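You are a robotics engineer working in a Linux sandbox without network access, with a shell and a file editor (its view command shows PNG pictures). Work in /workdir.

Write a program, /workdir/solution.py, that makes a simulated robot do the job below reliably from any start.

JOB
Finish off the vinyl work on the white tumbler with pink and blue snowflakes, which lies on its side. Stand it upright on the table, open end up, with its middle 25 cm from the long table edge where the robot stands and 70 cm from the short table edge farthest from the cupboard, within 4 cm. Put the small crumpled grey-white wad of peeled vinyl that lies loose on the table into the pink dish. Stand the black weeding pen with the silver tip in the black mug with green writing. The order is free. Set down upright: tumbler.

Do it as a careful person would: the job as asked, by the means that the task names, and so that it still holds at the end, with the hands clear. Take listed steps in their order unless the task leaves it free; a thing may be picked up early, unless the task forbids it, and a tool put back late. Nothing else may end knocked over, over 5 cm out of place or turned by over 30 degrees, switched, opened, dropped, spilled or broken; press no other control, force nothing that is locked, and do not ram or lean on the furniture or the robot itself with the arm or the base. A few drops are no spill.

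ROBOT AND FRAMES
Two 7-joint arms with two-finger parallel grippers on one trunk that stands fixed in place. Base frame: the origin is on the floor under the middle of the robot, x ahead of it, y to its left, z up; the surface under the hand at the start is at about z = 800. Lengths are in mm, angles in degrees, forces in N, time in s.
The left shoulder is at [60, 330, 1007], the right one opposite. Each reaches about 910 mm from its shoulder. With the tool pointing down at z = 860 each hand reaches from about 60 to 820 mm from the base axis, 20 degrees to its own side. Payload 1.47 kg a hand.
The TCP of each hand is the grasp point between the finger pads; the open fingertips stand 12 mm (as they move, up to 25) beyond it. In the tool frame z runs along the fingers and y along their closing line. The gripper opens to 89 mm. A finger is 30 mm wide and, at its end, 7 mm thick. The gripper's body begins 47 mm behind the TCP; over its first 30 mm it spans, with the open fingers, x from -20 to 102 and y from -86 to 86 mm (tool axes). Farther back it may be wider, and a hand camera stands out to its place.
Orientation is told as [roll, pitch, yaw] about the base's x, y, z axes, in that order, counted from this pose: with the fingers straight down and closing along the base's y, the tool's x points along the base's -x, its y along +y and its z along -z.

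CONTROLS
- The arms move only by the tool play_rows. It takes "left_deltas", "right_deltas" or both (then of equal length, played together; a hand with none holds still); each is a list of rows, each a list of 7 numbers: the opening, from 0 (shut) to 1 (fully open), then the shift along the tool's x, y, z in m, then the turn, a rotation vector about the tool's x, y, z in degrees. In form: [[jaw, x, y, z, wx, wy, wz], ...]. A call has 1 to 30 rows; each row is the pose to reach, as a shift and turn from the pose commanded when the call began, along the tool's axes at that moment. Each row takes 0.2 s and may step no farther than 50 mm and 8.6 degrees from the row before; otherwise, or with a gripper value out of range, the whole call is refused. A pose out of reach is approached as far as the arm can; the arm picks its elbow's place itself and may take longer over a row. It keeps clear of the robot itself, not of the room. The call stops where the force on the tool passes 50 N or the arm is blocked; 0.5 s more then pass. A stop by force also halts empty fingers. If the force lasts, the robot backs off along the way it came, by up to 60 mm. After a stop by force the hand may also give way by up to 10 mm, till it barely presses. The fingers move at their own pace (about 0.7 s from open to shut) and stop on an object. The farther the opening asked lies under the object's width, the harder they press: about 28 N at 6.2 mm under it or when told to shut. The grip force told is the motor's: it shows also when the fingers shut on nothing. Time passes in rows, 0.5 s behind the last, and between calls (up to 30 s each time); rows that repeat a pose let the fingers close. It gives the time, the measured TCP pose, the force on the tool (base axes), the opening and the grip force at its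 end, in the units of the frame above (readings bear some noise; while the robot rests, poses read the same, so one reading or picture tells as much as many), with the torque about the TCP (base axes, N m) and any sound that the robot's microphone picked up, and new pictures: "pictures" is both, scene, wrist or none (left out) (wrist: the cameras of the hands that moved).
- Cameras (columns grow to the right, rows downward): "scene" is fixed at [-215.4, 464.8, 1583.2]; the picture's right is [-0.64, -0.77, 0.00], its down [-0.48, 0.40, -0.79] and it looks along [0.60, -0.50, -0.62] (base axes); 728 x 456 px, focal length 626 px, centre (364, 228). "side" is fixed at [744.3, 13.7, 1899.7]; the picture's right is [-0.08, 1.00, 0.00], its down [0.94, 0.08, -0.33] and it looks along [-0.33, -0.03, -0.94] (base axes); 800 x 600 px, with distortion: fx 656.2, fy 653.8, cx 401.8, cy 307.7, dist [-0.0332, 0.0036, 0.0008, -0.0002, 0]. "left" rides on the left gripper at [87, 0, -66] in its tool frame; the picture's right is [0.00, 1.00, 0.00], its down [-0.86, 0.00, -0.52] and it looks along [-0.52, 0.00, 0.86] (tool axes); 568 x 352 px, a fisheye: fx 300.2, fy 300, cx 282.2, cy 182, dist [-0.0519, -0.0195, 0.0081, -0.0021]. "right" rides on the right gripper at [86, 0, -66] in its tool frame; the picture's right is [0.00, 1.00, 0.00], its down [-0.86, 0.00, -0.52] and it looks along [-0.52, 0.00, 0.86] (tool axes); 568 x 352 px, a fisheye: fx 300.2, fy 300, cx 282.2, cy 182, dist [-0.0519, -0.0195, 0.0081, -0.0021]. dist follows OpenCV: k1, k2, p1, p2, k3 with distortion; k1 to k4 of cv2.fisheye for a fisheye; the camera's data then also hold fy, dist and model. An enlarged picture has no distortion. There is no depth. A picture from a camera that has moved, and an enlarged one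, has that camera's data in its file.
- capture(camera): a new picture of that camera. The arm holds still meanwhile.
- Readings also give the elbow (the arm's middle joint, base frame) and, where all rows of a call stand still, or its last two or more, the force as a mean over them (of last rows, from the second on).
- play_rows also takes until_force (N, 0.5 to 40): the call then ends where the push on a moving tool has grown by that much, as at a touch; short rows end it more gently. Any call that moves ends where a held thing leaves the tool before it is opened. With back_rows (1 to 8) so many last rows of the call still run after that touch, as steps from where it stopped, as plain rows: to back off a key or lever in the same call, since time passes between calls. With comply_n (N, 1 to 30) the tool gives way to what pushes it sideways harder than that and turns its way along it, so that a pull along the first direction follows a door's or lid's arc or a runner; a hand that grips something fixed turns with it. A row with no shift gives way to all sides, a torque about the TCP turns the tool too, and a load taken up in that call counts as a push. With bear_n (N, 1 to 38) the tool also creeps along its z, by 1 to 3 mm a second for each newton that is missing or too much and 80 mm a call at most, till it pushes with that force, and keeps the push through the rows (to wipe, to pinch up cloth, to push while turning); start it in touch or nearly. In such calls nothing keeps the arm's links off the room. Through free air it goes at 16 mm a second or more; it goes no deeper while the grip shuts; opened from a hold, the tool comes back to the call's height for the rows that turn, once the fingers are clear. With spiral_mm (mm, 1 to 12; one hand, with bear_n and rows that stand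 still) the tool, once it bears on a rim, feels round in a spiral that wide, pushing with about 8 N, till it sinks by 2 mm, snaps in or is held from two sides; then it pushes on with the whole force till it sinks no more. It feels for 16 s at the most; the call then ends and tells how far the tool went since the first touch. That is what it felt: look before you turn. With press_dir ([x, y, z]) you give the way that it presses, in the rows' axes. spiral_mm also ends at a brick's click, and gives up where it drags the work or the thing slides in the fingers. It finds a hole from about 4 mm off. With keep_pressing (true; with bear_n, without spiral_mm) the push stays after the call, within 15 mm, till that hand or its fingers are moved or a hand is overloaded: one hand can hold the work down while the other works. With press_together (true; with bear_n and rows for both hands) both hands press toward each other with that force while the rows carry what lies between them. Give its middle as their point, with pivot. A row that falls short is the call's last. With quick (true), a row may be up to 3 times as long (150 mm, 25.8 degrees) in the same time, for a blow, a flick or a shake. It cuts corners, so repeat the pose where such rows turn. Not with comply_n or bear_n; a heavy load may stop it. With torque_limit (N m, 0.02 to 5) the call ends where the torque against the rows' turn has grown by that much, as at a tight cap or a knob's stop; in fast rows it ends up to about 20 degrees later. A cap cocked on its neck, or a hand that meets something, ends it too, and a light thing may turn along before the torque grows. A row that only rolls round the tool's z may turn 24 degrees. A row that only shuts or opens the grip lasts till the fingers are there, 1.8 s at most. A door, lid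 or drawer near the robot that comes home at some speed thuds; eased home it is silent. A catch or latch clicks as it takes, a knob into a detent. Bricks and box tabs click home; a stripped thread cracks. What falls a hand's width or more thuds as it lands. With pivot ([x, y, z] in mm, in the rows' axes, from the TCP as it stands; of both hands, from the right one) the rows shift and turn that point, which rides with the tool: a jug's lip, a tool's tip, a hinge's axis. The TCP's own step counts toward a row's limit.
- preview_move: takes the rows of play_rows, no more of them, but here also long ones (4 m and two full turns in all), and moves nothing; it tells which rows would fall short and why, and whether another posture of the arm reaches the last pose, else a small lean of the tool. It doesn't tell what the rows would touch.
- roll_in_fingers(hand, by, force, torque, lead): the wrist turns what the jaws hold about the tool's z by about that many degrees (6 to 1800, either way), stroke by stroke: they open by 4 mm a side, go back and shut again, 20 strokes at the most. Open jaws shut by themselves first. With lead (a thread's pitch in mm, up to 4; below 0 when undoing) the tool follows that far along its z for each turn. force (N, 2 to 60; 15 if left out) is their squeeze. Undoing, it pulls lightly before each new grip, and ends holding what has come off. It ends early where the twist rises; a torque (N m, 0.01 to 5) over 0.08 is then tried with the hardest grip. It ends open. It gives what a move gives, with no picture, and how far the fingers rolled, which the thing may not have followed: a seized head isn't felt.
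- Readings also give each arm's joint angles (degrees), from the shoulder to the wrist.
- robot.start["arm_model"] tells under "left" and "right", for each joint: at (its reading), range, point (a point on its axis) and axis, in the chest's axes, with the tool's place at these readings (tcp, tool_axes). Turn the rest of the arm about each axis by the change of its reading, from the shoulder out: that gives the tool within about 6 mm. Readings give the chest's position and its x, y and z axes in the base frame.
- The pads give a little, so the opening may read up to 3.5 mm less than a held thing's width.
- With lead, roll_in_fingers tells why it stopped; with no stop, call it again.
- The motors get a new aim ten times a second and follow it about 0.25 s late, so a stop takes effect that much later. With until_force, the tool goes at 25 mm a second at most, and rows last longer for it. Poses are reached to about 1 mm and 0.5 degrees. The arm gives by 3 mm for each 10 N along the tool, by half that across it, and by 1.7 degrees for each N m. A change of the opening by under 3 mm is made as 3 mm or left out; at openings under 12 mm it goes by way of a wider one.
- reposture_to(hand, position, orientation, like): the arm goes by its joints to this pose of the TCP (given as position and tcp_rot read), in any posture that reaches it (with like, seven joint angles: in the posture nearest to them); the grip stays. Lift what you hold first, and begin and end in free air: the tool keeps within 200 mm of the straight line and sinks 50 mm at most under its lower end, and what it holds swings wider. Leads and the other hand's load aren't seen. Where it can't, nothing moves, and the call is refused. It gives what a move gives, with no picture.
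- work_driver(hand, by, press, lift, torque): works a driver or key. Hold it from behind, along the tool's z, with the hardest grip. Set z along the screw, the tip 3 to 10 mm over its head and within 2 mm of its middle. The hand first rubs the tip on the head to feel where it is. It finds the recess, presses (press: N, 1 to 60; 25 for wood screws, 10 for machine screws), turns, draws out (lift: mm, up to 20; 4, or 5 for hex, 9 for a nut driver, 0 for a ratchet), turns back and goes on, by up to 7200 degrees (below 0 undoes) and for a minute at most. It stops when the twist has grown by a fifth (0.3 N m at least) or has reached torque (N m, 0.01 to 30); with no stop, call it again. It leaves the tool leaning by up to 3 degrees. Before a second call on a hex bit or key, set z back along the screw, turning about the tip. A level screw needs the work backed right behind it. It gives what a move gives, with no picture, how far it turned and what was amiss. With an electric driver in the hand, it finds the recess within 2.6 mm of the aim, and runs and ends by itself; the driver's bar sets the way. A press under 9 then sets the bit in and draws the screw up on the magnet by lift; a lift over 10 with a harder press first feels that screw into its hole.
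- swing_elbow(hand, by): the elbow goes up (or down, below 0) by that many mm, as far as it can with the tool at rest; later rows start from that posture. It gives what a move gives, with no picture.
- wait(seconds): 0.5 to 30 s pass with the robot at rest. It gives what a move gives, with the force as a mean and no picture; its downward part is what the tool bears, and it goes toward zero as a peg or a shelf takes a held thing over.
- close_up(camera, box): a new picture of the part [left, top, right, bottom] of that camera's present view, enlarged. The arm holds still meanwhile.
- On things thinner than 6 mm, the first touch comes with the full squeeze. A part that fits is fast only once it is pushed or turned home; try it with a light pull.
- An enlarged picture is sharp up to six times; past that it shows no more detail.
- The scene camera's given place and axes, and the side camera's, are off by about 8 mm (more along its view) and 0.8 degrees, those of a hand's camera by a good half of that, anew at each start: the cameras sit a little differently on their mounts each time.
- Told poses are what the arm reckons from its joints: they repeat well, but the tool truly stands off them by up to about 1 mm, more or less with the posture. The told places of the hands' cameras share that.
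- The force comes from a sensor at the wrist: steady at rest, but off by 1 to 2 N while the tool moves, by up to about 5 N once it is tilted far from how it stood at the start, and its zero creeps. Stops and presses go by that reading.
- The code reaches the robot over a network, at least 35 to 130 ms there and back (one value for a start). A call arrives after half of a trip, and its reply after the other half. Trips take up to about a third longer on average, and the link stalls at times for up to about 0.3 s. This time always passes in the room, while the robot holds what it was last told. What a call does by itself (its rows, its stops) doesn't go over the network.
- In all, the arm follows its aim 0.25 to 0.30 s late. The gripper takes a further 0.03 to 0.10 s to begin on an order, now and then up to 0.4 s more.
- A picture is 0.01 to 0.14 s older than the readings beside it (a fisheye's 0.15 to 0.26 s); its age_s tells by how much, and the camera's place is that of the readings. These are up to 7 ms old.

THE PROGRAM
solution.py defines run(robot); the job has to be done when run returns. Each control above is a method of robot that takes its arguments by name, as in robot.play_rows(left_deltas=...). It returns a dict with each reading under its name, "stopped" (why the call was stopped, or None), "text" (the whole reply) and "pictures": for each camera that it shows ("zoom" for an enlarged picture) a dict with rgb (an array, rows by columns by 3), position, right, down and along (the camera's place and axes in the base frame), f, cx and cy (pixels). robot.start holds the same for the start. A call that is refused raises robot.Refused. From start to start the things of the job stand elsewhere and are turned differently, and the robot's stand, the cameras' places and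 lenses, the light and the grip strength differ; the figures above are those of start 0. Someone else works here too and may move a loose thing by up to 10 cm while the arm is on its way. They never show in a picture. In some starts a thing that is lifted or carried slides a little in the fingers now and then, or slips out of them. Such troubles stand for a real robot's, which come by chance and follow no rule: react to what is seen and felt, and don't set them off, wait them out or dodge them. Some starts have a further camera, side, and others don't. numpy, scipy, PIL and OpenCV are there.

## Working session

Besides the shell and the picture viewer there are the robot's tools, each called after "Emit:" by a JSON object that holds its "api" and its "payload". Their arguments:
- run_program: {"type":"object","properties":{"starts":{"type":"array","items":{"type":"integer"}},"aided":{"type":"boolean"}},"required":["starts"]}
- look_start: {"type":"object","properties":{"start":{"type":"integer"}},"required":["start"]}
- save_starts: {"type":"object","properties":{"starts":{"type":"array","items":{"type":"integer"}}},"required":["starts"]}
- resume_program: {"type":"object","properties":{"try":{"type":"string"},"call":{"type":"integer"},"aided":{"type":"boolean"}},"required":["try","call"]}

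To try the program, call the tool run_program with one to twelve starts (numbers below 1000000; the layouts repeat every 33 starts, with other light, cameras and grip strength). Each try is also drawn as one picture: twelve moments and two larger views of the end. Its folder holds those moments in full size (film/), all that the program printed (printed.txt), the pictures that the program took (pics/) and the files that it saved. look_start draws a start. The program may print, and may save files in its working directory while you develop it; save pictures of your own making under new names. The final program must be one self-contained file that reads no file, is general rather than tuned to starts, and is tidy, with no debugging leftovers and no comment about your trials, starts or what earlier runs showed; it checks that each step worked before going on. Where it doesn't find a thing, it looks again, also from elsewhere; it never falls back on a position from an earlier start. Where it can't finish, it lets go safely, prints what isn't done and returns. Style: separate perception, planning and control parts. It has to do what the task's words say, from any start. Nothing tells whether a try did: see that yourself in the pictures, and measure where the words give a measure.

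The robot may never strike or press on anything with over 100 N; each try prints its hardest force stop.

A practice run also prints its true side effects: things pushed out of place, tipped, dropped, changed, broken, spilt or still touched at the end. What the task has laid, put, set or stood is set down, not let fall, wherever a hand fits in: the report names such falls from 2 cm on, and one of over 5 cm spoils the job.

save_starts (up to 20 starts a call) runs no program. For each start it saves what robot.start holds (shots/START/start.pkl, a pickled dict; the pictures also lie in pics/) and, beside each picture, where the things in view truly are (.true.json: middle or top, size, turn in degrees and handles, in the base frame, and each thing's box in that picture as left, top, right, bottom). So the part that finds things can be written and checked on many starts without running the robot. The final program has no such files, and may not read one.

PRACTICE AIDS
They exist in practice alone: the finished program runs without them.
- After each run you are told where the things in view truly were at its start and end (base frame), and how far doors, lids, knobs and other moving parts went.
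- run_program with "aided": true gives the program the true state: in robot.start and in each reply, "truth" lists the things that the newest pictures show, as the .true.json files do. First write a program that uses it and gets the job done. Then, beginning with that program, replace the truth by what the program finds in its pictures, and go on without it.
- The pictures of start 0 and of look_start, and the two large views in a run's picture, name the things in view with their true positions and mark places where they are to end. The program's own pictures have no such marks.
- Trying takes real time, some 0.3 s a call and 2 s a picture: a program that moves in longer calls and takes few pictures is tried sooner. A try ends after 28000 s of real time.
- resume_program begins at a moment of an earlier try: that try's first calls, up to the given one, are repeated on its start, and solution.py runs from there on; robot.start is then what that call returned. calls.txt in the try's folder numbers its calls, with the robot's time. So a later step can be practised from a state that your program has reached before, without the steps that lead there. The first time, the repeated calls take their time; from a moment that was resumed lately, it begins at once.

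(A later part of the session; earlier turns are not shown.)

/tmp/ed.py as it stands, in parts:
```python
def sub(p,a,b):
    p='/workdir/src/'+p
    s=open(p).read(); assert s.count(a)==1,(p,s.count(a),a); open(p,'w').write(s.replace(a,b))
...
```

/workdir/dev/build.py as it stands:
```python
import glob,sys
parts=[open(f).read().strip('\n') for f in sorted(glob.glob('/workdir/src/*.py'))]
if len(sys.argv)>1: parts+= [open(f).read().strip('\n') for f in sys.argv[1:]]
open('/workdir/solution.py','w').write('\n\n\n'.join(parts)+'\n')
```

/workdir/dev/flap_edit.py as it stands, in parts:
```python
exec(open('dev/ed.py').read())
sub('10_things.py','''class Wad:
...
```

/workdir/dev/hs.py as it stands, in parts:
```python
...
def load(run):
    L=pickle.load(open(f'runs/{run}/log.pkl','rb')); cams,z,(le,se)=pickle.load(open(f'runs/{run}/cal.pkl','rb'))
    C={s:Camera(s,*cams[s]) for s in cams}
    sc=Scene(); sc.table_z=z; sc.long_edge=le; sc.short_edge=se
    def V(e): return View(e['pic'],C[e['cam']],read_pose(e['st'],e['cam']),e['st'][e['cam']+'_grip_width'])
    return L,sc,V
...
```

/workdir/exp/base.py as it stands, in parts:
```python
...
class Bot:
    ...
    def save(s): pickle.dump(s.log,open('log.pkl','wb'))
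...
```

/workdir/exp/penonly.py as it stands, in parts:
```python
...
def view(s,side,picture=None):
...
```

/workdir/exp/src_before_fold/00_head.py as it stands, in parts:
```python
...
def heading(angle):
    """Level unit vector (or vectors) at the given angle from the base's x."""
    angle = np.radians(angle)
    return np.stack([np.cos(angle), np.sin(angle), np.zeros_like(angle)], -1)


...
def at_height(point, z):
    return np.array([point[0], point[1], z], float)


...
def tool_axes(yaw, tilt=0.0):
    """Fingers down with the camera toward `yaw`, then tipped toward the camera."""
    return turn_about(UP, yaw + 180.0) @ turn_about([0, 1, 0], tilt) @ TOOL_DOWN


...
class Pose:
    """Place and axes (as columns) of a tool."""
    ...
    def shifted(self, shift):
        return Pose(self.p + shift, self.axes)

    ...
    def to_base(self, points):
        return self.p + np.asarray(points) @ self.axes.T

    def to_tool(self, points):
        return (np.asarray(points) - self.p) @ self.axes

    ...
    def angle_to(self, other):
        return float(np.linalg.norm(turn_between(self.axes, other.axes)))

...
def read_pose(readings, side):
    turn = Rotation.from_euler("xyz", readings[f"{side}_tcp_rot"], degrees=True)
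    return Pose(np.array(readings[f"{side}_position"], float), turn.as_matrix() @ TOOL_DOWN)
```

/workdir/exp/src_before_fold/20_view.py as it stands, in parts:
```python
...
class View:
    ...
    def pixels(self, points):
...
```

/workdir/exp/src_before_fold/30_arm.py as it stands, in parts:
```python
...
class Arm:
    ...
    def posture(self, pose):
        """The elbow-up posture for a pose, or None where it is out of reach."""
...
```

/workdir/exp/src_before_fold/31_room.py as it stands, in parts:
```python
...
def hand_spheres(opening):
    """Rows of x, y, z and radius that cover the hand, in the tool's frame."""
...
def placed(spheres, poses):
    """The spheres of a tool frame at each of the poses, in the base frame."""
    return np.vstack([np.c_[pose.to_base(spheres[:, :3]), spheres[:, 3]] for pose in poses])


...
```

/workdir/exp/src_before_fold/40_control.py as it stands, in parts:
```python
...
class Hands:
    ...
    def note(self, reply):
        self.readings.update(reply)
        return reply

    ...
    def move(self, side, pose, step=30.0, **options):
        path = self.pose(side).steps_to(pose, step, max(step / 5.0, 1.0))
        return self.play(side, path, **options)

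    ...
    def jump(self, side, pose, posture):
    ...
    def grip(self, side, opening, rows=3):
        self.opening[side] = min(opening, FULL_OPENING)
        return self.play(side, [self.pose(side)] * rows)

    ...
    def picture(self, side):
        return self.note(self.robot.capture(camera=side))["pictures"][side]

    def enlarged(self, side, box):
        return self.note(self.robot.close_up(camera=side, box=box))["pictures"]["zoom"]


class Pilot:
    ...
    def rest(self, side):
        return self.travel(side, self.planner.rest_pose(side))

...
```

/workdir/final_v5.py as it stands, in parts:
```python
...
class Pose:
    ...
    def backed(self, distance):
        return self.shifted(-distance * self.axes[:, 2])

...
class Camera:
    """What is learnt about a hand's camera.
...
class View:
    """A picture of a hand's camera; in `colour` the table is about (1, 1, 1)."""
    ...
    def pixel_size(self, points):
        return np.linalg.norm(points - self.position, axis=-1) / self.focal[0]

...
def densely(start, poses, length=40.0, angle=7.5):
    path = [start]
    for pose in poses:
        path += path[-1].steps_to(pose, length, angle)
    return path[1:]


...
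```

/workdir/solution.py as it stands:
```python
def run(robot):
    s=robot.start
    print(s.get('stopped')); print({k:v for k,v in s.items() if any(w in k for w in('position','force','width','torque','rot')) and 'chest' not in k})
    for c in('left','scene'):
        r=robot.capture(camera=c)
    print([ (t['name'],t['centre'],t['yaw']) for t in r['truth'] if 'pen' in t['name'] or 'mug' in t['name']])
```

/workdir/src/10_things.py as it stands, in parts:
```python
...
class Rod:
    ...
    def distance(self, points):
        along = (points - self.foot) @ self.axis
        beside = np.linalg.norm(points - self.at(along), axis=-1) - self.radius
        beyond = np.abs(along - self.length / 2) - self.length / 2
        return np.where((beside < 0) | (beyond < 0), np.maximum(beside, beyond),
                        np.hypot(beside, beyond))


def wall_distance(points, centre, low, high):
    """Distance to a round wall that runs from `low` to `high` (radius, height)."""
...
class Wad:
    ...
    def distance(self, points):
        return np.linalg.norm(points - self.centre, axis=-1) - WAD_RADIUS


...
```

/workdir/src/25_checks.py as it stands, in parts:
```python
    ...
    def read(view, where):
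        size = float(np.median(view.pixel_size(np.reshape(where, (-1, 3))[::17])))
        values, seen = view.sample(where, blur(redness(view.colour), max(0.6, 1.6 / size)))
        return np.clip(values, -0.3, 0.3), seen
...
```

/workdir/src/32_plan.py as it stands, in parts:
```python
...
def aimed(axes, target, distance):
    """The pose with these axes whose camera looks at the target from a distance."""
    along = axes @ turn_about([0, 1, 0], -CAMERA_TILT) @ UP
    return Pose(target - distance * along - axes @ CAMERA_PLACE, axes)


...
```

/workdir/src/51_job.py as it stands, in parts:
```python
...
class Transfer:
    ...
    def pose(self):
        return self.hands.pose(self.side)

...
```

View /workdir/dev/a.png

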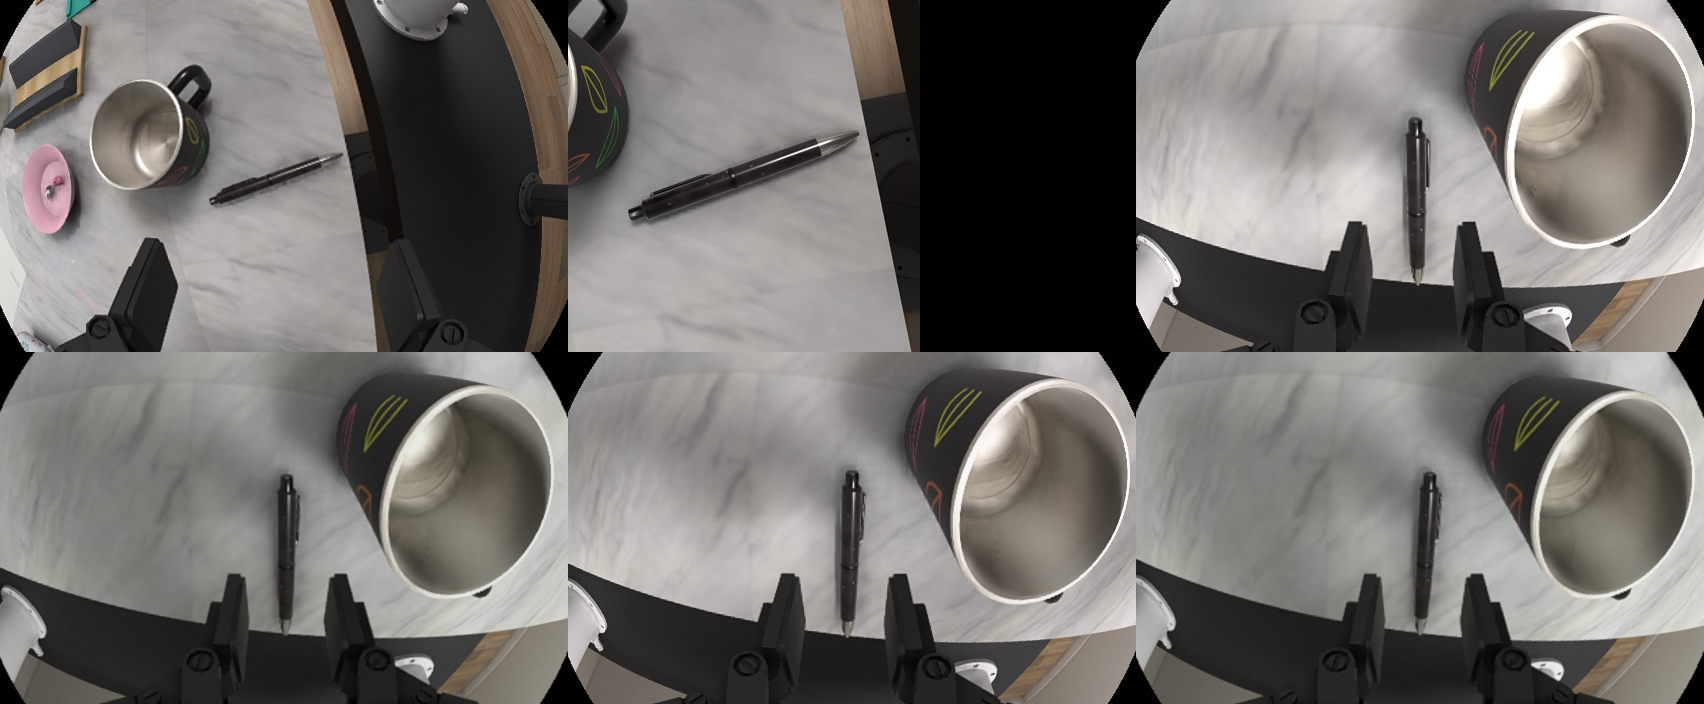

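```bash
cd /workdir; cp final_v5.py solution.py; cat src/31_room.py; sed -n 1,90p src/30_arm.py | grep -n -A12 'def spheres'; ls runs/063_start511/pics runs/063_start511/film
```

```text
def fingertip_reach(opening):
    """How far the fingertips stand beyond the TCP at an opening."""
    return float(np.interp(opening, [0, 13, 25, 40, 55, 71, 80, 89],
                           [24.4, 25.3, 25.1, 24.1, 22.0, 18.5, 15.7, 12.0]))


def hand_spheres(opening):
    """Rows of x, y, z and radius that cover the hand, in the tool's frame."""
    tip, pad = fingertip_reach(opening), opening / 2
    knuckle = np.array([0.0, np.interp(opening, [0, 40, 71, 89], [44, 62, 73, 78]),
                        np.interp(opening, [0, 40, 71, 89], [-44, -50, -60, -69])])
    root = np.array([0.0, pad + 8.0, tip - 42.0])
    half = [[x, pad + 3.5, tip - 3.5, 3.5] for x in (-11.5, 0.0, 11.5)]
    half += [[x, pad + 6.5, tip - back, 6.5] for x in (-8.5, 8.5) for back in (13, 24, 35)]
    half += [[*(root + share * (knuckle - root)), 11.0] for share in (0.1, 0.55, 1.0)]
    half += [[0, 32, -67, 23], [0, 24, -100, 31], [0, 14, -135, 40]]
    middle = [[0, 0, -69, 23], [-42, 0, -101, 24], [91, 0, -82, 22], [58, 0, -108, 14],
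              [0, 0, -180, 52], [0, 0, -235, 60]]
    half = np.array(half)
    return np.vstack([half, half * [1, -1, 1, 1], middle])


def placed(spheres, poses):
    """The spheres of a tool frame at each of the poses, in the base frame."""
    return np.vstack([np.c_[pose.to_base(spheres[:, :3]), spheres[:, 3]] for pose in poses])


class Room:
    """What one hand has to keep clear of."""

    WANTED = 25.0

    def __init__(self, scene, arms, idle_spheres, without=None):
        self.scene = scene
        self.things = scene.things(without)
        self.shoulders = [arm.shoulder for arm in arms.values()]
        self.idle = idle_spheres

    def gap(self, spheres):
        """Least gap to the known things, the table and the robot itself."""
        centres, radii = spheres[:, :3], spheres[:, 3]
        gaps = [thing.distance(centres) for thing in self.things]
        gaps.append(np.where(radii > 10.0, centres[:, 2] - self.scene.table_z, 1e3))
        gaps += [wall_distance(centres, shoulder, (0.0, -300.0), (0.0, 30.0)) - 95.0
                 for shoulder in self.shoulders]
        apart = np.linalg.norm(centres[:, None] - self.idle[:, :3], axis=-1) - self.idle[:, 3]
        gaps.append(apart.min(axis=1) - 20.0)
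        return float((np.min(gaps, axis=0) - radii).min())

    def cost(self, spheres, least=3.0):
        """Grows as the spheres come near anything; infinite where they touch."""
        gap = self.gap(spheres)
        if gap < least:
            return np.inf
        cost = 2.0 * max(0.0, self.WANTED - gap)
        if self.scene.clutter is not None:
            gap = (self.scene.clutter.distance(spheres[:, :3]) - spheres[:, 3]).min()
            cost += float(np.clip(self.WANTED - gap, 0.0, 100.0))
        return cost


82:    def spheres(self, joints):
83-        """Rows of x, y, z and radius that cover the arm, from the wrist to the shoulder."""
84-        _, points, _ = self.forward(joints)
85-        along = np.linspace(0.0, 1.0, 5)[:, None]
86-        forearm = points[4] + along * (points[3] - points[4])
87-        upper_arm = points[3] + along[1:4] * (self.shoulder - points[3])
88-        return np.c_[np.vstack([forearm, upper_arm]), [90.0] * 5 + [70.0] * 3]
89-
90-
runs/063_start511/film:
00_0s.png
01_19s.png
02_30s.png
03_48s.png
04_94s.png
05_104s.png
06_129s.png
07_144s.png
08_170s.png
09_202s.png
10_226s.png
11_238s.png

runs/063_start511/pics:
193_left.json
193_left.png
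194_scene.json
194_scene.png
```

```bash
cd /workdir; python3 - <<'E'
from PIL import Image
a=Image.open('runs/063_start511/pics/194_scene.png').convert('RGB'); print(a.size)
b=Image.open('runs/063_start511/pics/193_left.png').convert('RGB')
W=Image.new('RGB',(800+568,600)); W.paste(a.crop((230,110,450,275)).resize((800,600),Image.LANCZOS),(0,0)); W.paste(b,(800,0)); W.save('dev/a.png')
E
python3 - <<'E'
import glob
exec(''.join(open(f).read() for f in sorted(glob.glob('/workdir/src/*.py'))))
np.set_printoptions(precision=1,suppress=True)
P=read_pose({'left_position': [336.0, -113.9, 842.3], 'left_tcp_rot': [0.0, -0.3, -172.0]},'left')
m=Mug(np.array([406.,-176,800]),np.array([-141.]))
S=hand_spheres(36.); W=placed(S,[P]); d=m.distance(W[:,:3])-W[:,3]
for i in np.argsort(d)[:5]: print(S[i],round(d[i],1))
print(P.to_tool(m.centre+89*UP))
E
```

```text
(728, 456)
[  0.   60.2 -49.4  11. ] 7.5
[  0.   44.8 -35.1  11. ] 11.5
[  0.  32. -67.  23.] 12.8
[  0.   29.4 -20.8  11. ] 19.1
[  8.5  24.5 -10.6   6.5] 20.0
[ 60.4  71.2 -47. ]
```

View /workdir/dev/a.png

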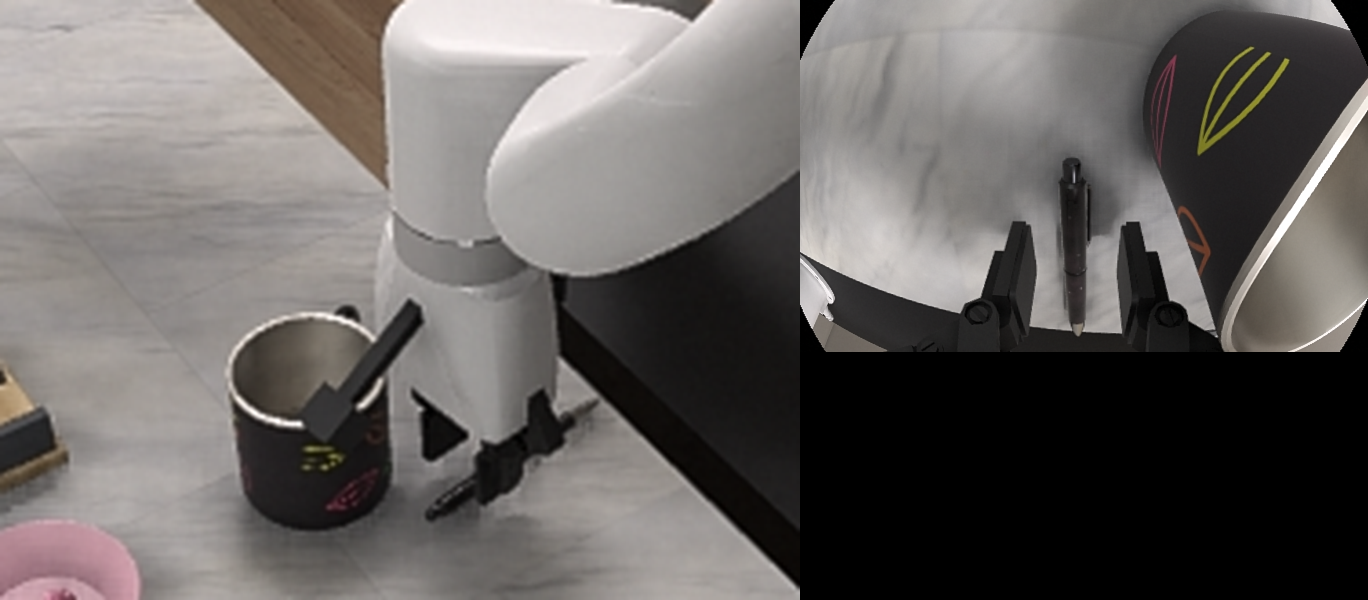

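```bash
cd /workdir; cat runs/063_start511/pics/194_scene.json; python3 - <<'E'
import glob,json
exec(''.join(open(f).read() for f in sorted(glob.glob('/workdir/src/*.py'))))
np.set_printoptions(precision=1,suppress=True)
J=json.load(open('runs/063_start511/pics/194_scene.json'))
im=cv2.imread('runs/063_start511/pics/194_scene.png'); x0,y0,K=250,140,6
im=cv2.resize(im[y0:y0+140,x0:x0+170],None,fx=K,fy=K,interpolation=cv2.INTER_CUBIC); raw=im.copy()
R=np.array([J['right'],J['down'],J['along']])
def px(p,off=np.zeros(2)):
    c=(np.asarray(p)-J['position'])@R.T
    return ((c[...,:2]/c[...,2:]*J['f']+[J['cx'],J['cy']]-[x0,y0])*K+off), c[...,2]
P=read_pose({'left_position': [336.0, -113.9, 842.3], 'left_tcp_rot': [0.0, -0.3, -172.0]},'left')
S=hand_spheres(36.); W=placed(S,[P])
for w in W:
    u,d=px(w[:3]); cv2.circle(im,tuple(int(v) for v in u),int(w[3]/d*J['f']*K),(0,255,0),1)
for z in(800,889):
    u,_=px(np.array([406.,-176,z])+43.5*heading(np.arange(0,360,10.))); cv2.polylines(im,[np.int32(u)],True,(0,0,255),1)
cv2.imwrite('dev/a.png',im)
E
```

```text
{"position": [751.1, 498.9, 1620.3], "right": [-0.818, 0.5751, 0.0], "down": [0.4136, 0.5883, -0.6948], "along": [-0.3996, -0.5684, -0.7192], "f": 537.6, "cx": 364.0, "cy": 228.0, "age_s": 0.101}
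```

View /workdir/dev/a.png

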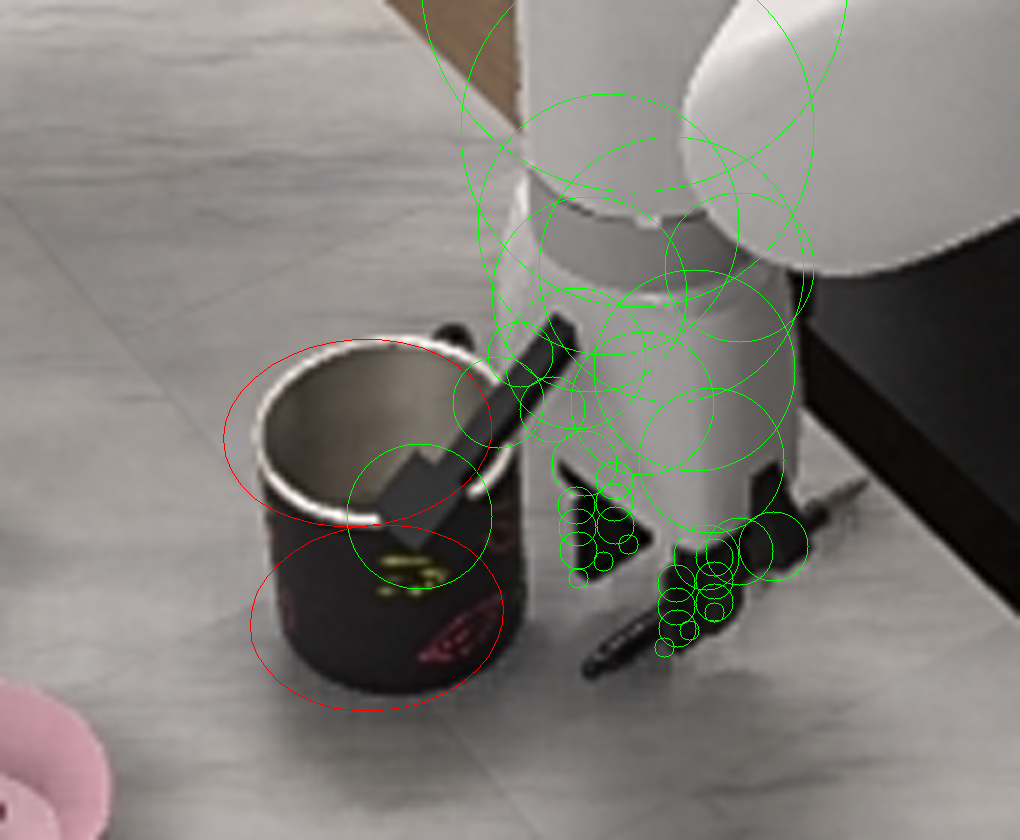

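```bash
cd /workdir; cat > exp/shape.py <<'E'
import pickle
def run(robot):
    job=Job(robot); h=job.hands; out=[]
    def go(side,P):
        q=job.planner.arms[side].posture(P)
        print(side,q is not None and h.jump(side,P,q))
    job.pilot.rest('right')
    L=Pose(np.array([450.,120,1230]),tool_axes(-90,80)); go('left',L); h.grip('left',36.)
    t=L.to_base([0,0,-50.])
    for yaw,tilt,d in((-90,-69,270),(-120,-69,270),(-60,-69,270),(-90,-30,270)):
        go('right',aimed(tool_axes(yaw,tilt),t,d))
        w=h.picture('right'); v=job.observer.view('right',w)
        m=v.pixels(t); r=115
        z=h.enlarged('right',[int(m[0]-r),int(m[1]-r*.75),int(m[0]+r),int(m[1]+r*.75)])
        out.append((z,{k:v for k,v in h.readings.items() if k not in('pictures','text')}))
    pickle.dump(out,open('shape.pkl','wb'))
E
python3 dev/build.py exp/shape.py
```

```text
(no output)
```

Emit:
{"api": "run_program", "payload": {"starts": [0], "aided": true}}

```text
start 0: the program ran to its end; ended at 17 s after 17 calls; force stops 0; side effects: none; picture: runs/064_start0/film.png
truly, at the start (base frame, mm): snowflake tumbler middle [638.0, 163.0, 837.0], turned -112.0 degrees; craft table top [630.0, 150.0, 800.0], turned -90.0 degrees; vinyl wad middle [478.0, 158.0, 806.0], turned -44.0 degrees; scrap dish middle [357.0, 143.0, 815.0], turned 103.0 degrees; weeding pen middle [248.0, 9.0, 807.0], turned -90.0 degrees; steel mug middle [232.0, -333.0, 844.0], turned -161.0 degrees; vinyl overhang middle [542.0, 201.0, 836.0], its own corners [[538.0, 202.0, 800.0], [538.0, 202.0, 800.0], [546.0, 199.0, 800.0], [546.0, 199.0, 800.0]], 39% lying open; vinyl wad middle [353.0, 157.0, 811.0], turned 103.0 degrees; weeding pen button middle [315.0, 10.0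, 806.0], slid to -0.0 (shut 0.0, open 5.0); resin ball middle [502.0, 479.0, 823.0], turned -90.0 degrees; tumbler cradle middle [545.0, -270.0, 821.0], turned -90.0 degrees; eye bolt middle [550.0, 484.0, 808.0], turned 100.0 degrees
truly, at the end (base frame, mm): snowflake tumbler middle [638.0, 163.0, 837.0], turned -112.0 degrees; vinyl wad middle [478.0, 158.0, 806.0], turned -44.0 degrees; scrap dish middle [357.0, 143.0, 815.0], turned 103.0 degrees; weeding pen middle [248.0, 9.0, 807.0], turned -90.0 degrees; steel mug middle [232.0, -333.0, 844.0], turned -161.0 degrees; vinyl overhang middle [542.0, 201.0, 836.0], its own corners [[538.0, 202.0, 800.0], [538.0, 202.0, 800.0], [546.0, 199.0, 800.0], [546.0, 199.0, 800.0]], 39% lying open; vinyl wad middle [353.0, 157.0, 811.0], turned 103.0 degrees
truly, parts that move: weeding pen button slides from 0 (shut) to 5 (open) mm: -0 at the start, -0 to -0 on the way, -0 at the end
left None
right None
right False
right None
right False
```

```bash
cd /workdir; cp final_v5.py solution.py; cat > dev/shape.py <<'E'
import glob,pickle,sys
exec(''.join(open(f).read() for f in sorted(glob.glob('/workdir/src/*.py'))))
out=pickle.load(open('runs/064_start0/shape.pkl','rb')); ims=[]
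for z,st in (out[0],out[2]):
    v=View(z,Camera('right'),read_pose(st,'right'),88.8); P=read_pose(st,'left')
    K=1.4; im=cv2.resize(z['rgb'][...,::-1].copy(),None,fx=K,fy=K,interpolation=cv2.INTER_CUBIC); im=np.uint8(255*(im/255.)**0.7)
    print(P.to_tool(v.position).round())
    if len(sys.argv)>1:
      for w in placed(hand_spheres(36.),[P]):
        if w[3]<35: cv2.circle(im,tuple(int(a*K) for a in v.pixels(w[:3])),int(w[3]/v.pixel_size(w[:3])*K),(0,255,0),1)
    box=np.array([[-20,-50,-47],[20,-50,-47],[20,50,-47],[-20,50,-47.]])
    cv2.polylines(im,[np.int32(v.pixels(P.to_base(box))*K)],True,(0,0,255),1)
    ims.append(im)
cv2.imwrite('dev/a.png',np.hstack(ims))
E
python3 dev/shape.py 1
```

```text
[  0.   1. 220.]
[  -6. -133.  185.]
```

View /workdir/dev/a.png

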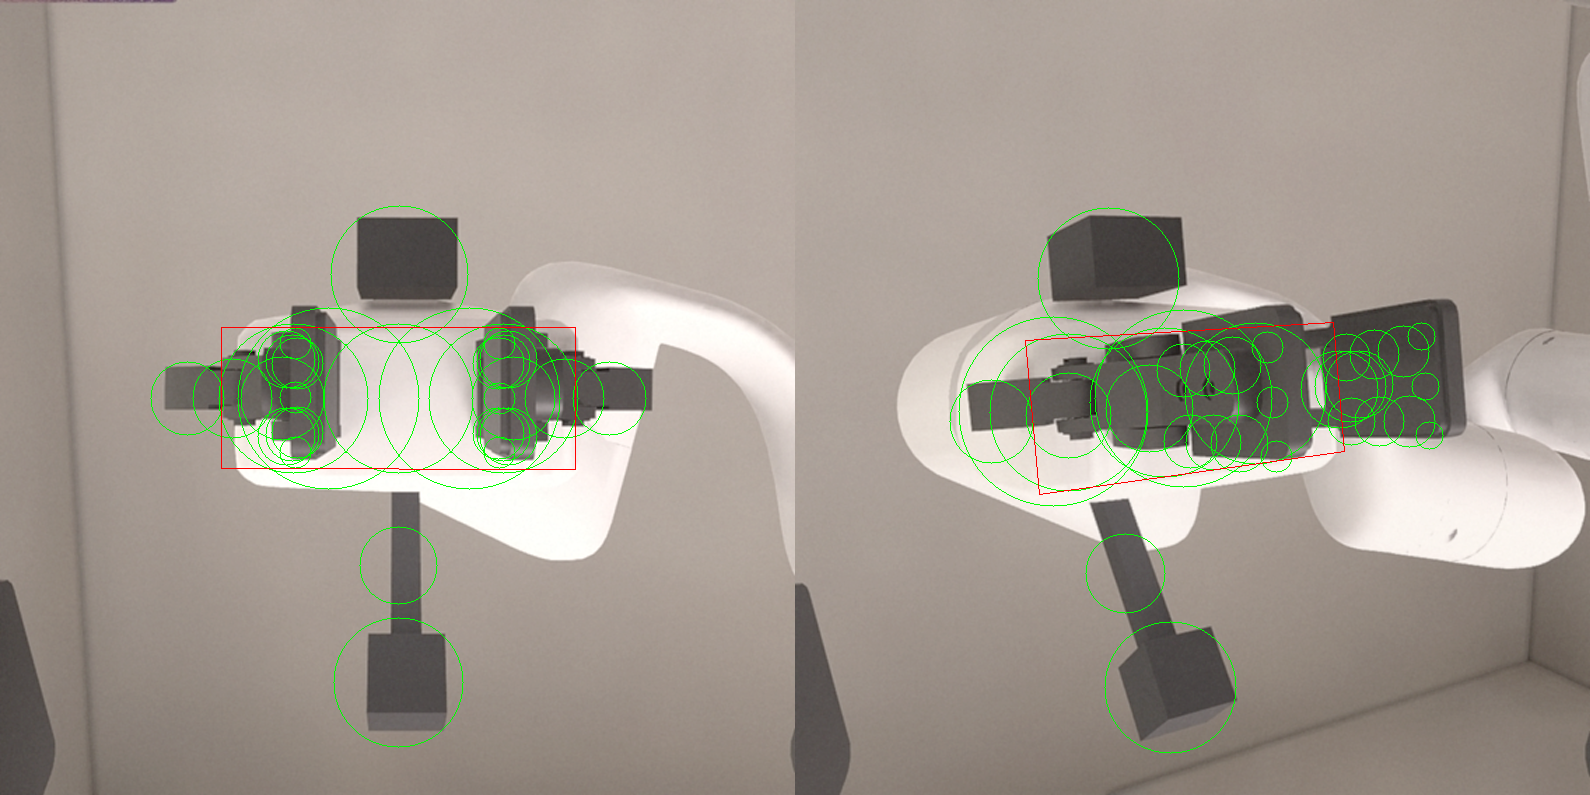

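```bash
cd /workdir; python3 - <<'E'
exec(open('dev/ed.py').read())
sub('31_room.py','    half += [[0, 32, -67, 23],','    half += [[x, 39, -back, radius] for x in (-10, 10) for back, radius in ((58, 13), (80, 18))]\n    half += [[0, 32, -67, 23],')
E
python3 - <<'E'
import glob,pickle
exec(''.join(open(f).read() for f in sorted(glob.glob('/workdir/src/*.py'))))
np.set_printoptions(precision=1,suppress=True)
P=read_pose({'left_position': [336.0, -113.9, 842.3], 'left_tcp_rot': [0.0, -0.3, -172.0]},'left')
m=Mug(np.array([403.7,-173.7,800]),np.array([-141.]))
S=hand_spheres(36.)
for dz in(0,-14):
    W=placed(S,[P.shifted(dz*UP)]); d=m.distance(W[:,:3])-W[:,3]
    for i in np.argsort(d)[:3]: print(dz,S[i],round(d[i],1))
E
(python3 dev/pmc.py 7 100 100 40 > /tmp/pmc1.txt &  python3 dev/pmc.py 8 100 110 180 > /tmp/pmc2.txt; wait); cat /tmp/pmc1.txt /tmp/pmc2.txt
```

```text
0 [  0.   60.2 -49.4  11. ] 5.2
0 [ 10.  39. -58.  13.] 5.2
0 [  0.   44.8 -35.1  11. ] 8.7
-14 [ 10.  39. -58.  13.] 0.3
-14 [  0.  32. -67.  23.] 3.6
-14 [  0.   60.2 -49.4  11. ] 4.6
4 [341. -78.] 27 mug [ 367. -349.] 120 dish [ 379. -131.] gaps [172.  16.]
15 [ 276. -171.] 28 mug [ 324. -206.] -74 dish [ 488. -134.] gaps [ 3. 94.]
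21 [ 227. -122.] -24 mug [ 227. -180.] -123 dish [545. -89.] gaps [  3. 204.]
{'proper': 83, 'interim': 14, 'none': 3} 388.8922302722931
{'proper': 86, 'interim': 14, 'none': 0} 399.15724086761475
```

```bash
cd /workdir; cat > exp/touch.py <<'E'
import pickle
np.set_printoptions(precision=2,suppress=True)
def run(robot):
    job=Job(robot); h=job.hands; out=[]
    def rd(tag):
        r=h.note(robot.wait(seconds=2.0)); F=np.array(r['left_mean force'] if 'left_mean force' in r else r['left_ft_force']); T=np.array(r['left_torque'])
        c=robot.capture(camera='left'); m=[t for t in c['truth'] if 'mug' in t['name']]
        print(tag,r['left_position'],F,T,[(t['centre'],t['tilt']) for t in m]); return F,T
    P=h.pose('left'); rd('at')
    def go(side,P):
        q=job.planner.arms[side].posture(P)
        print(side,q is not None and h.jump(side,P,q))
    t=P.to_base([15,55,-47.])
    for yaw,tilt,d in((-70,-45,330),):
        go('right',aimed(tool_axes(yaw,tilt),t,d))
    h.move('left',P.shifted(15*UP),5.); F0,T0=rd('up')
    for dz in(6,3,0,-2):
        s=h.move('left',P.shifted(dz*UP),1.,until_force=6.); F,T=rd(dz)
        dF,dT=(F-F0)@P.axes,(T-T0)@P.axes*1000; print('  tool F',dF,'T',dT,'r0',np.cross(dF,dT)/(dF@dF))
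    w=h.picture('right'); v=job.observer.view('right',w); m=v.pixels(t); r=70
    z=h.enlarged('right',[int(m[0]-r),int(m[1]-r*.75),int(m[0]+r),int(m[1]+r*.75)])
    h.move('left',P.shifted(40*UP),5.)
E
python3 dev/build.py exp/touch.py
```

```text
(no output)
```

Emit:
{"api": "resume_program", "payload": {"try": "062_start511", "call": 164, "aided": true}}

```text
start 511: the program ran to its end; ended at 268 s after 21 calls; force stops 0; side effects: none; picture: runs/065_start511/film.png
truly, at the start (base frame, mm): snowflake tumbler middle [688.0, 113.0, 837.0], turned -112.0 degrees; craft table top [680.0, 100.0, 800.0], turned -90.0 degrees; vinyl wad middle [416.0, -9.0, 806.0], turned -23.0 degrees; scrap dish middle [581.0, -162.0, 815.0], turned -151.0 degrees; weeding pen middle [298.0, -41.0, 807.0], turned -90.0 degrees; steel mug middle [393.0, -186.0, 844.0], turned -36.0 degrees; vinyl overhang middle [592.0, 151.0, 836.0], its own corners [[587.0, 152.0, 800.0], [588.0, 152.0, 800.0], [596.0, 149.0, 800.0], [596.0, 149.0, 800.0]], 39% lying open; resin ball middle [552.0, 429.0, 823.0], turned -90.0 degrees; vinyl wad middle [568.0, -170.0, 811.0], turned -151.0 degrees
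truly, at the end (base frame, mm): snowflake tumbler middle [688.0, 113.0, 837.0], turned -112.0 degrees; craft table top [680.0, 100.0, 800.0], turned -90.0 degrees; vinyl wad middle [591.0, -160.0, 810.0], turned -71.0 degrees; scrap dish middle [581.0, -162.0, 815.0], turned -151.0 degrees; weeding pen middle [300.0, -119.0, 805.0], turned 98.0 degrees; steel mug middle [394.0, -187.0, 844.0], turned -36.0 degrees; weeding pen button middle [366.0, -108.0, 806.0], slid to -0.0 (shut 0.0, open 5.0); vinyl squeegee middle [540.0, -451.0, 805.0], turned -82.0 degrees; tumbler cradle middle [595.0, -320.0, 821.0], turned -90.0 degrees; vinyl wad middle [568.0, -170.0, 811.0], turned -151.0 degrees; paint brush middle [595.0, -530.0, 804.0], turned -2.0 degrees; blank tumbler middle [745.0, -325.0, 902.0], turned -90.0 degrees; vinyl overhang middle [592.0, 151.0, 836.0], its own corners [[587.0, 152.0, 800.0], [588.0, 152.0, 800.0], [596.0, 149.0, 800.0], [596.0, 149.0, 800.0]], 39% lying open; microfibre cloth middle [593.0, -658.0, 803.0], its own corners [[516.0, -583.0, 803.0], [520.0, -730.0, 805.0], [667.0, -730.0, 804.0], [663.0, -583.0, 803.0]], 100% lying open; long vinyl strip middle [653.0, 99.0, 812.0], its own corners [[694.0, 70.0, 826.0], [600.0, 135.0, 802.0], [604.0, 139.0, 801.0], [695.0, 71.0, 821.0]], 100% lying open; sanding block middle [810.0, -415.0, 815.0], turned 0.0 degrees
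truly, parts that move: weeding pen button slides from 0 (shut) to 5 (open) mm: -0 at the start, -0 to -0 on the way, -0 at the end
at [335.9, -113.9, 842.3] [0.89 0.   1.18] [-0.09  0.02  0.02] [([394.0, -187.0, 845.0], 0)]
right None
up [336.9, -114.2, 856.6] [0.67 0.35 0.29] [-0.05  0.11  0.01] [([394.0, -187.0, 844.0], 0)]
6 [336.0, -113.5, 849.0] [0.17 0.88 0.03] [-0.13  0.04  0.02] [([394.0, -187.0, 844.0], 0)]
  tool F [-0.42 -0.59  0.26] T [-89.01  58.18  -9.53] r0 [ -16.02  -45.69 -129.24]
3 [335.7, -113.9, 844.7] [0.39 0.39 0.61] [-0.06  0.05  0.02] [([394.0, -187.0, 844.0], 0)]
  tool F [-0.27 -0.08 -0.32] T [-18.31  58.02  -9.9 ] r0 [105.61  17.13 -94.85]
0 [335.6, -114.1, 842.5] [0.62 0.13 0.51] [0.   0.1  0.02] [([394.0, -187.0, 844.0], 0)]
  tool F [-0.08  0.21 -0.22] T [ 48.07  16.86 -10.25] r0 [  15.51 -114.68 -115.89]
-2 [336.4, -114.4, 841.9] [-0.29  0.04  3.32] [-0.14 -0.04  0.  ] [([394.0, -187.0, 844.0], 0)]
  tool F [-1.01  0.17 -3.02] T [-109.95  136.01   10.58] r0 [ 40.52  33.66 -11.6 ]
```

```bash
cd /workdir; cp final_v5.py solution.py; cp $(ls runs/065_start511/pics/*zoom.png | tail -1) dev/b.png; python3 -c "
import cv2,numpy as np
im=cv2.imread('/workdir/dev/b.png'); im=np.uint8(255*(im/255.)**0.6); cv2.imwrite('/workdir/dev/b.png',cv2.resize(im,None,fx=1.6,fy=1.6,interpolation=cv2.INTER_CUBIC))"
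```

```text
(no output)
```

View /workdir/dev/b.png

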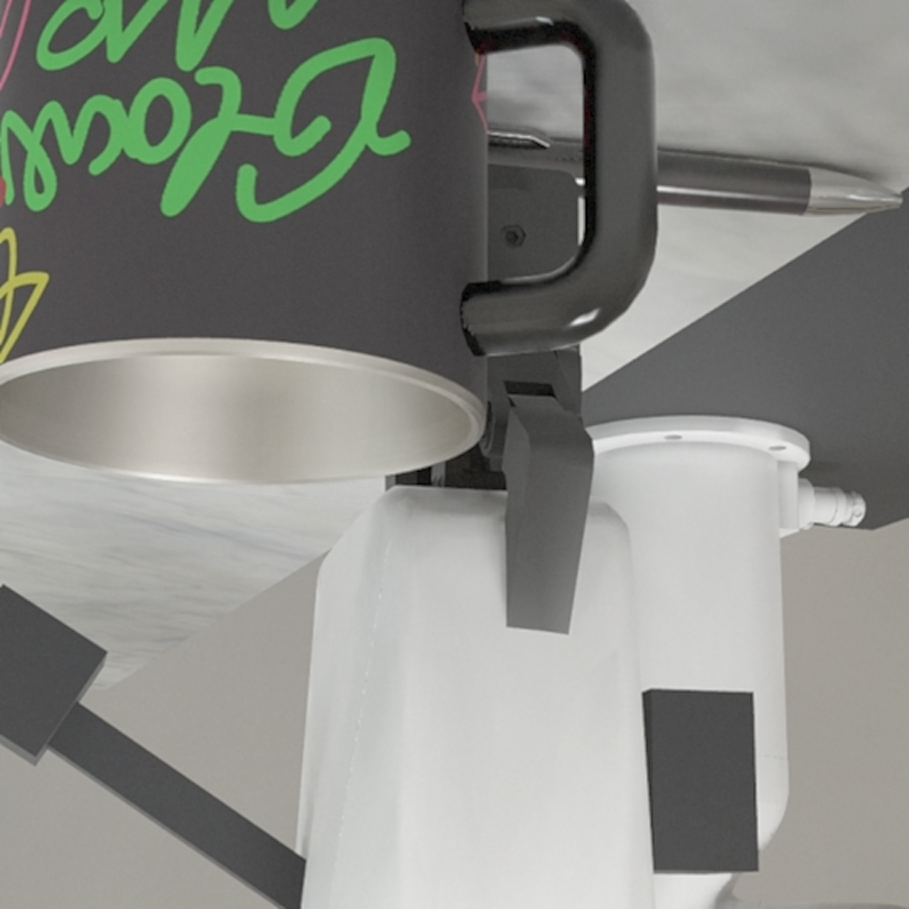

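```bash
cd /workdir; cat > exp/touch2.py <<'E'
np.set_printoptions(precision=1,suppress=True)
def run(robot):
    job=Job(robot); h=job.hands; job.pilot.rest('left'); A=tool_axes(-150,0)
    def mug():
        m=[t for t in robot.capture(camera='scene')['truth'] if 'mug' in t['name']][0]
        return at_height(np.array(m['centre'])-16.5*heading(m['yaw']-90.),800.)
    c=mug(); first=True
    for X,Y in((58,69),(58,76),(58,83),(66,69),(74,69),(82,69),(95,69),(66,55),(74,55),(85,55),(66,40),(74,40),(85,40),(66,20),(74,20),(66,0),(74,0),(-58,69),(-66,55),(-66,40),(-66,20),(-66,0)):
        c=mug(); A=tool_axes(-150 if X>0 else 30,0)
        P=Pose(at_height(c-A@[X,Y,0.],827.),A)
        if first or P.angle_to(h.pose('right'))>20:
            Q=P.shifted(200*UP)
            if not first: h.move('right',h.pose('right').shifted(100*UP))
            h.jump('right',Q,job.planner.arms['right'].posture(Q)); h.grip('right',36.); first=False
        h.move('right',P.shifted(100*UP)); h.move('right',P.shifted(45*UP),10.,until_force=4.)
        s=h.move('right',P,2.,until_force=2.); Q=h.pose('right')
        W=placed(hand_spheres(36.),[Q]); m=Mug(c,np.array([0.])); d=wall_distance(W[:,:3],c,(41.5,0),(41.5,87))-2-W[:,3]
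        print(X,Y,'touch' if s else 'free',round(Q.to_tool(c+89*UP)[2],1),'gap',round(d.min(),1))
        h.move('right',P.shifted(100*UP))
E
python3 dev/build.py exp/touch2.py; python3 -c "
import pickle; l=pickle.load(open('/workdir/dev/lay.pkl','rb'))
for k in range(33): print(k,[round(v) for v in l[k]['steel mug']['centre'][:2]],round(l[k]['steel mug']['yaw']-105),[round(v) for v in l[k]['scrap dish']['centre'][:2]],end=' | ')"
```

```text
0 [232, -333] -266 [357, 143] | 1 [250, -459] -148 [428, -118] | 2 [310, -161] -67 [529, -63] | 3 [370, -220] -254 [402, 85] | 4 [355, -337] -240 [379, -131] | 5 [321, -244] -36 [574, -67] | 6 [242, -362] -269 [446, 4] | 7 [287, -402] -239 [605, -184] | 8 [368, -222] 27 [454, 28] | 9 [420, -358] -175 [591, -178] | 10 [253, -229] -42 [552, -139] | 11 [253, -225] -232 [429, -95] | 12 [323, -191] -104 [508, -186] | 13 [244, -178] -99 [396, -12] | 14 [232, -199] -161 [467, -94] | 15 [332, -220] -74 [488, -134] | 16 [393, -186] -141 [581, -162] | 17 [469, -137] -19 [416, 33] | 18 [241, -259] -219 [424, -178] | 19 [236, -374] -231 [520, -216] | 20 [293, -221] -146 [550, -74] | 21 [222, -196] -123 [545, -89] | 22 [323, -293] -109 [565, -109] | 23 [259, -162] 38 [504, -113] | 24 [336, -250] -273 [573, -74] | 25 [346, -230] -107 [525, -121] | 26 [298, -232] -270 [388, 96] | 27 [422, -235] -164 [425, 115] | 28 [235, -292] -77 [437, -41] | 29 [349, -305] -31 [390, 14] | 30 [382, -265] -176 [400, -99] | 31 [409, -244] -89 [588, -124] | 32 [405, -328] -53 [484, -41] | 
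```

```bash
cd /workdir; sed -i 's/-150 if X>0 else 30/-53 if X>0 else 127/' exp/touch2.py; python3 dev/build.py exp/touch2.py
```

```text
(no output)
```

Emit:
{"api": "run_program", "payload": {"starts": [32], "aided": true}}

```text
start 32: the program ran to its end; ended at 242 s after 121 calls; force stops 0; side effects: none; picture: runs/066_start32/film.png
truly, at the start (base frame, mm): snowflake tumbler middle [688.0, 63.0, 837.0], turned -112.0 degrees; vinyl wad middle [414.0, 76.0, 806.0], turned -128.0 degrees; scrap dish middle [484.0, -41.0, 815.0], turned -34.0 degrees; weeding pen middle [298.0, -91.0, 807.0], turned -90.0 degrees; steel mug middle [405.0, -328.0, 844.0], turned 52.0 degrees; weeding pen button middle [365.0, -90.0, 806.0], slid to -0.0 (shut 0.0, open 5.0); vinyl overhang middle [592.0, 101.0, 836.0], its own corners [[587.0, 102.0, 800.0], [588.0, 102.0, 800.0], [596.0, 99.0, 800.0], [596.0, 99.0, 800.0]], 39% lying open; vinyl wad middle [496.0, -49.0, 811.0], turned -34.0 degrees
truly, at the end (base frame, mm): snowflake tumbler middle [688.0, 63.0, 837.0], turned -112.0 degrees; vinyl wad middle [414.0, 76.0, 806.0], turned -128.0 degrees; scrap dish middle [484.0, -41.0, 815.0], turned -34.0 degrees; weeding pen middle [298.0, -91.0, 807.0], turned -90.0 degrees; steel mug middle [405.0, -328.0, 844.0], turned 52.0 degrees; weeding pen button middle [365.0, -90.0, 806.0], slid to -0.0 (shut 0.0, open 5.0); vinyl wad middle [496.0, -49.0, 811.0], turned -34.0 degrees; tumbler cradle middle [595.0, -370.0, 821.0], turned -90.0 degrees; vinyl squeegee middle [540.0, -501.0, 805.0], turned -82.0 degrees; epoxy cup middle [535.0, 550.0, 831.0], turned -90.0 degrees; epoxy brush middle [515.0, 740.0, 804.0], turned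 -87.0 degrees; blank tumbler middle [745.0, -375.0, 902.0], turned -90.0 degrees; paint brush middle [595.0, -580.0, 804.0], turned -2.0 degrees; resin ball middle [552.0, 379.0, 823.0], turned -90.0 degrees; vinyl overhang middle [592.0, 101.0, 836.0], its own corners [[587.0, 102.0, 800.0], [588.0, 102.0, 800.0], [596.0, 99.0, 800.0], [596.0, 99.0, 800.0]], 39% lying open
truly, parts that move: weeding pen button slides from 0 (shut) to 5 (open) mm: -0 at the start, -0 to -0 on the way, -0 at the end
58 69 touch -46.1 gap 5.1
58 76 free -62.4 gap 3.9
58 83 free -61.9 gap 7.9
66 69 free -61.2 gap 7.6
74 69 free -61.8 gap 13.7
82 69 free -61.8 gap 11.9
95 69 free -62.4 gap 11.3
66 55 touch -46.0 gap 6.8
74 55 free -62.9 gap 2.2
85 55 free -62.8 gap 1.4
66 40 touch -46.3 gap 4.7
74 40 free -61.4 gap -1.4
85 40 free -61.7 gap -1.7
66 20 touch -45.9 gap 8.0
74 20 free -62.0 gap 2.1
66 0 touch -46.0 gap 9.5
74 0 free -62.3 gap 9.1
-58 69 free -61.5 gap -0.3
-66 55 free -62.1 gap 1.8
-66 40 free -61.3 gap -0.4
-66 20 free -63.0 gap 0.5
-66 0 free -62.5 gap 1.0
```

```bash
cd /workdir; cp final_v5.py solution.py; python3 - <<'E'
exec(open('dev/ed.py').read())
sub('31_room.py','    half += [[x, 39, -back, radius] for x in (-10, 10) for back, radius in ((58, 13), (80, 18))]\n    half += [[0, 32, -67, 23],','    half += [[x, y, -52, 8.5] for x in (-15, 24) for y in (7, 21, 35)]\n    half += [[16, 14, -70, 16], [16, 29, -70, 16], [0, 32, -67, 23],')
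E
sed -n 8,22p src/31_room.py
python3 - <<'E'
import glob,pickle
exec(''.join(open(f).read() for f in sorted(glob.glob('/workdir/src/*.py'))))
c=np.array([0,0,800.]); A=tool_axes(0,0)
for X,Y,t in((58,69,1),(58,76,0),(58,83,0),(66,69,0),(74,69,0),(66,55,1),(74,55,0),(66,40,1),(74,40,0),(66,20,1),(74,20,0),(66,0,1),(74,0,0),(-58,69,0),(-66,55,0),(-66,0,0)):
    P=Pose(at_height(c-A@[X,Y,0.],828.),A); W=placed(hand_spheres(36.),densely(P.backed(65),[P],20.)); d=wall_distance(W[:,:3],c,(41.5,0),(41.5,87))-2-W[:,3]
    print((X,Y),'touch' if t else 'free',round(d.min(),1),end=' | ')
E
(python3 dev/pmc.py 7 100 100 40 > /tmp/pmc1.txt &  python3 dev/pmc.py 8 100 110 180 > /tmp/pmc2.txt; wait); cat /tmp/pmc1.txt /tmp/pmc2.txt
```

```text
    """Rows of x, y, z and radius that cover the hand, in the tool's frame."""
    tip, pad = fingertip_reach(opening), opening / 2
    knuckle = np.array([0.0, np.interp(opening, [0, 40, 71, 89], [44, 62, 73, 78]),
                        np.interp(opening, [0, 40, 71, 89], [-44, -50, -60, -69])])
    root = np.array([0.0, pad + 8.0, tip - 42.0])
    half = [[x, pad + 3.5, tip - 3.5, 3.5] for x in (-11.5, 0.0, 11.5)]
    half += [[x, pad + 6.5, tip - back, 6.5] for x in (-8.5, 8.5) for back in (13, 24, 35)]
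    half += [[*(root + share * (knuckle - root)), 11.0] for share in (0.1, 0.55, 1.0)]
    half += [[x, y, -52, 8.5] for x in (-15, 24) for y in (7, 21, 35)]
    half += [[16, 14, -70, 16], [16, 29, -70, 16], [0, 32, -67, 23], [0, 24, -100, 31], [0, 14, -135, 40]]
    middle = [[0, 0, -69, 23], [-42, 0, -101, 24], [91, 0, -82, 22], [58, 0, -108, 14],
              [0, 0, -180, 52], [0, 0, -235, 60]]
    half = np.array(half)
    return np.vstack([half, half * [1, -1, 1, 1], middle])

(58, 69) touch -3.9 | (58, 76) free 1.3 | (58, 83) free 6.8 | (66, 69) free 2.0 | (74, 69) free 8.5 | (66, 55) touch -5.5 | (74, 55) free 1.9 | (66, 40) touch -9.7 | (74, 40) free -1.8 | (66, 20) touch -10.0 | (74, 20) free -2.0 | (66, 0) touch -9.4 | (74, 0) free -1.5 | (-58, 69) free 2.8 | (-66, 55) free 2.8 | (-66, 0) free -0.5 | 4 [341. -78.] 27 mug [ 367. -349.] 120 dish [ 379. -131.] gaps [172.  16.]
15 [ 276. -171.] 28 mug [ 324. -206.] -74 dish [ 488. -134.] gaps [ 3. 94.]
21 [ 227. -122.] -24 mug [ 227. -180.] -123 dish [545. -89.] gaps [  3. 204.]
{'proper': 83, 'interim': 14, 'none': 3} 329.0321578979492
{'proper': 86, 'interim': 14, 'none': 0} 343.8961093425751
```

```bash
cd /workdir; python3 - <<'E'
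exec(open('dev/ed.py').read())
sub('31_room.py','''    half += [[16, 14, -70, 16], [16, 29, -70, 16], [0, 32, -67, 23], [0, 24, -100, 31], [0, 14, -135, 40]]
''','''    half += [[16, y, -70, 16] for y in (14, 29)]
    half += [[0, 32, -67, 23], [0, 24, -100, 31], [0, 14, -135, 40]]
''')
E
python3 dev/build.py; python3 dev/lint.py; cp solution.py final_v6.py; diff final_v5.py final_v6.py; python3 dev/build.py exp/penonly.py
```

```text
attrs never read set()
long [] trailing [] blank3 0
1407a1408,1409
>     half += [[x, y, -52, 8.5] for x in (-15, 24) for y in (7, 21, 35)]
>     half += [[16, y, -70, 16] for y in (14, 29)]
```

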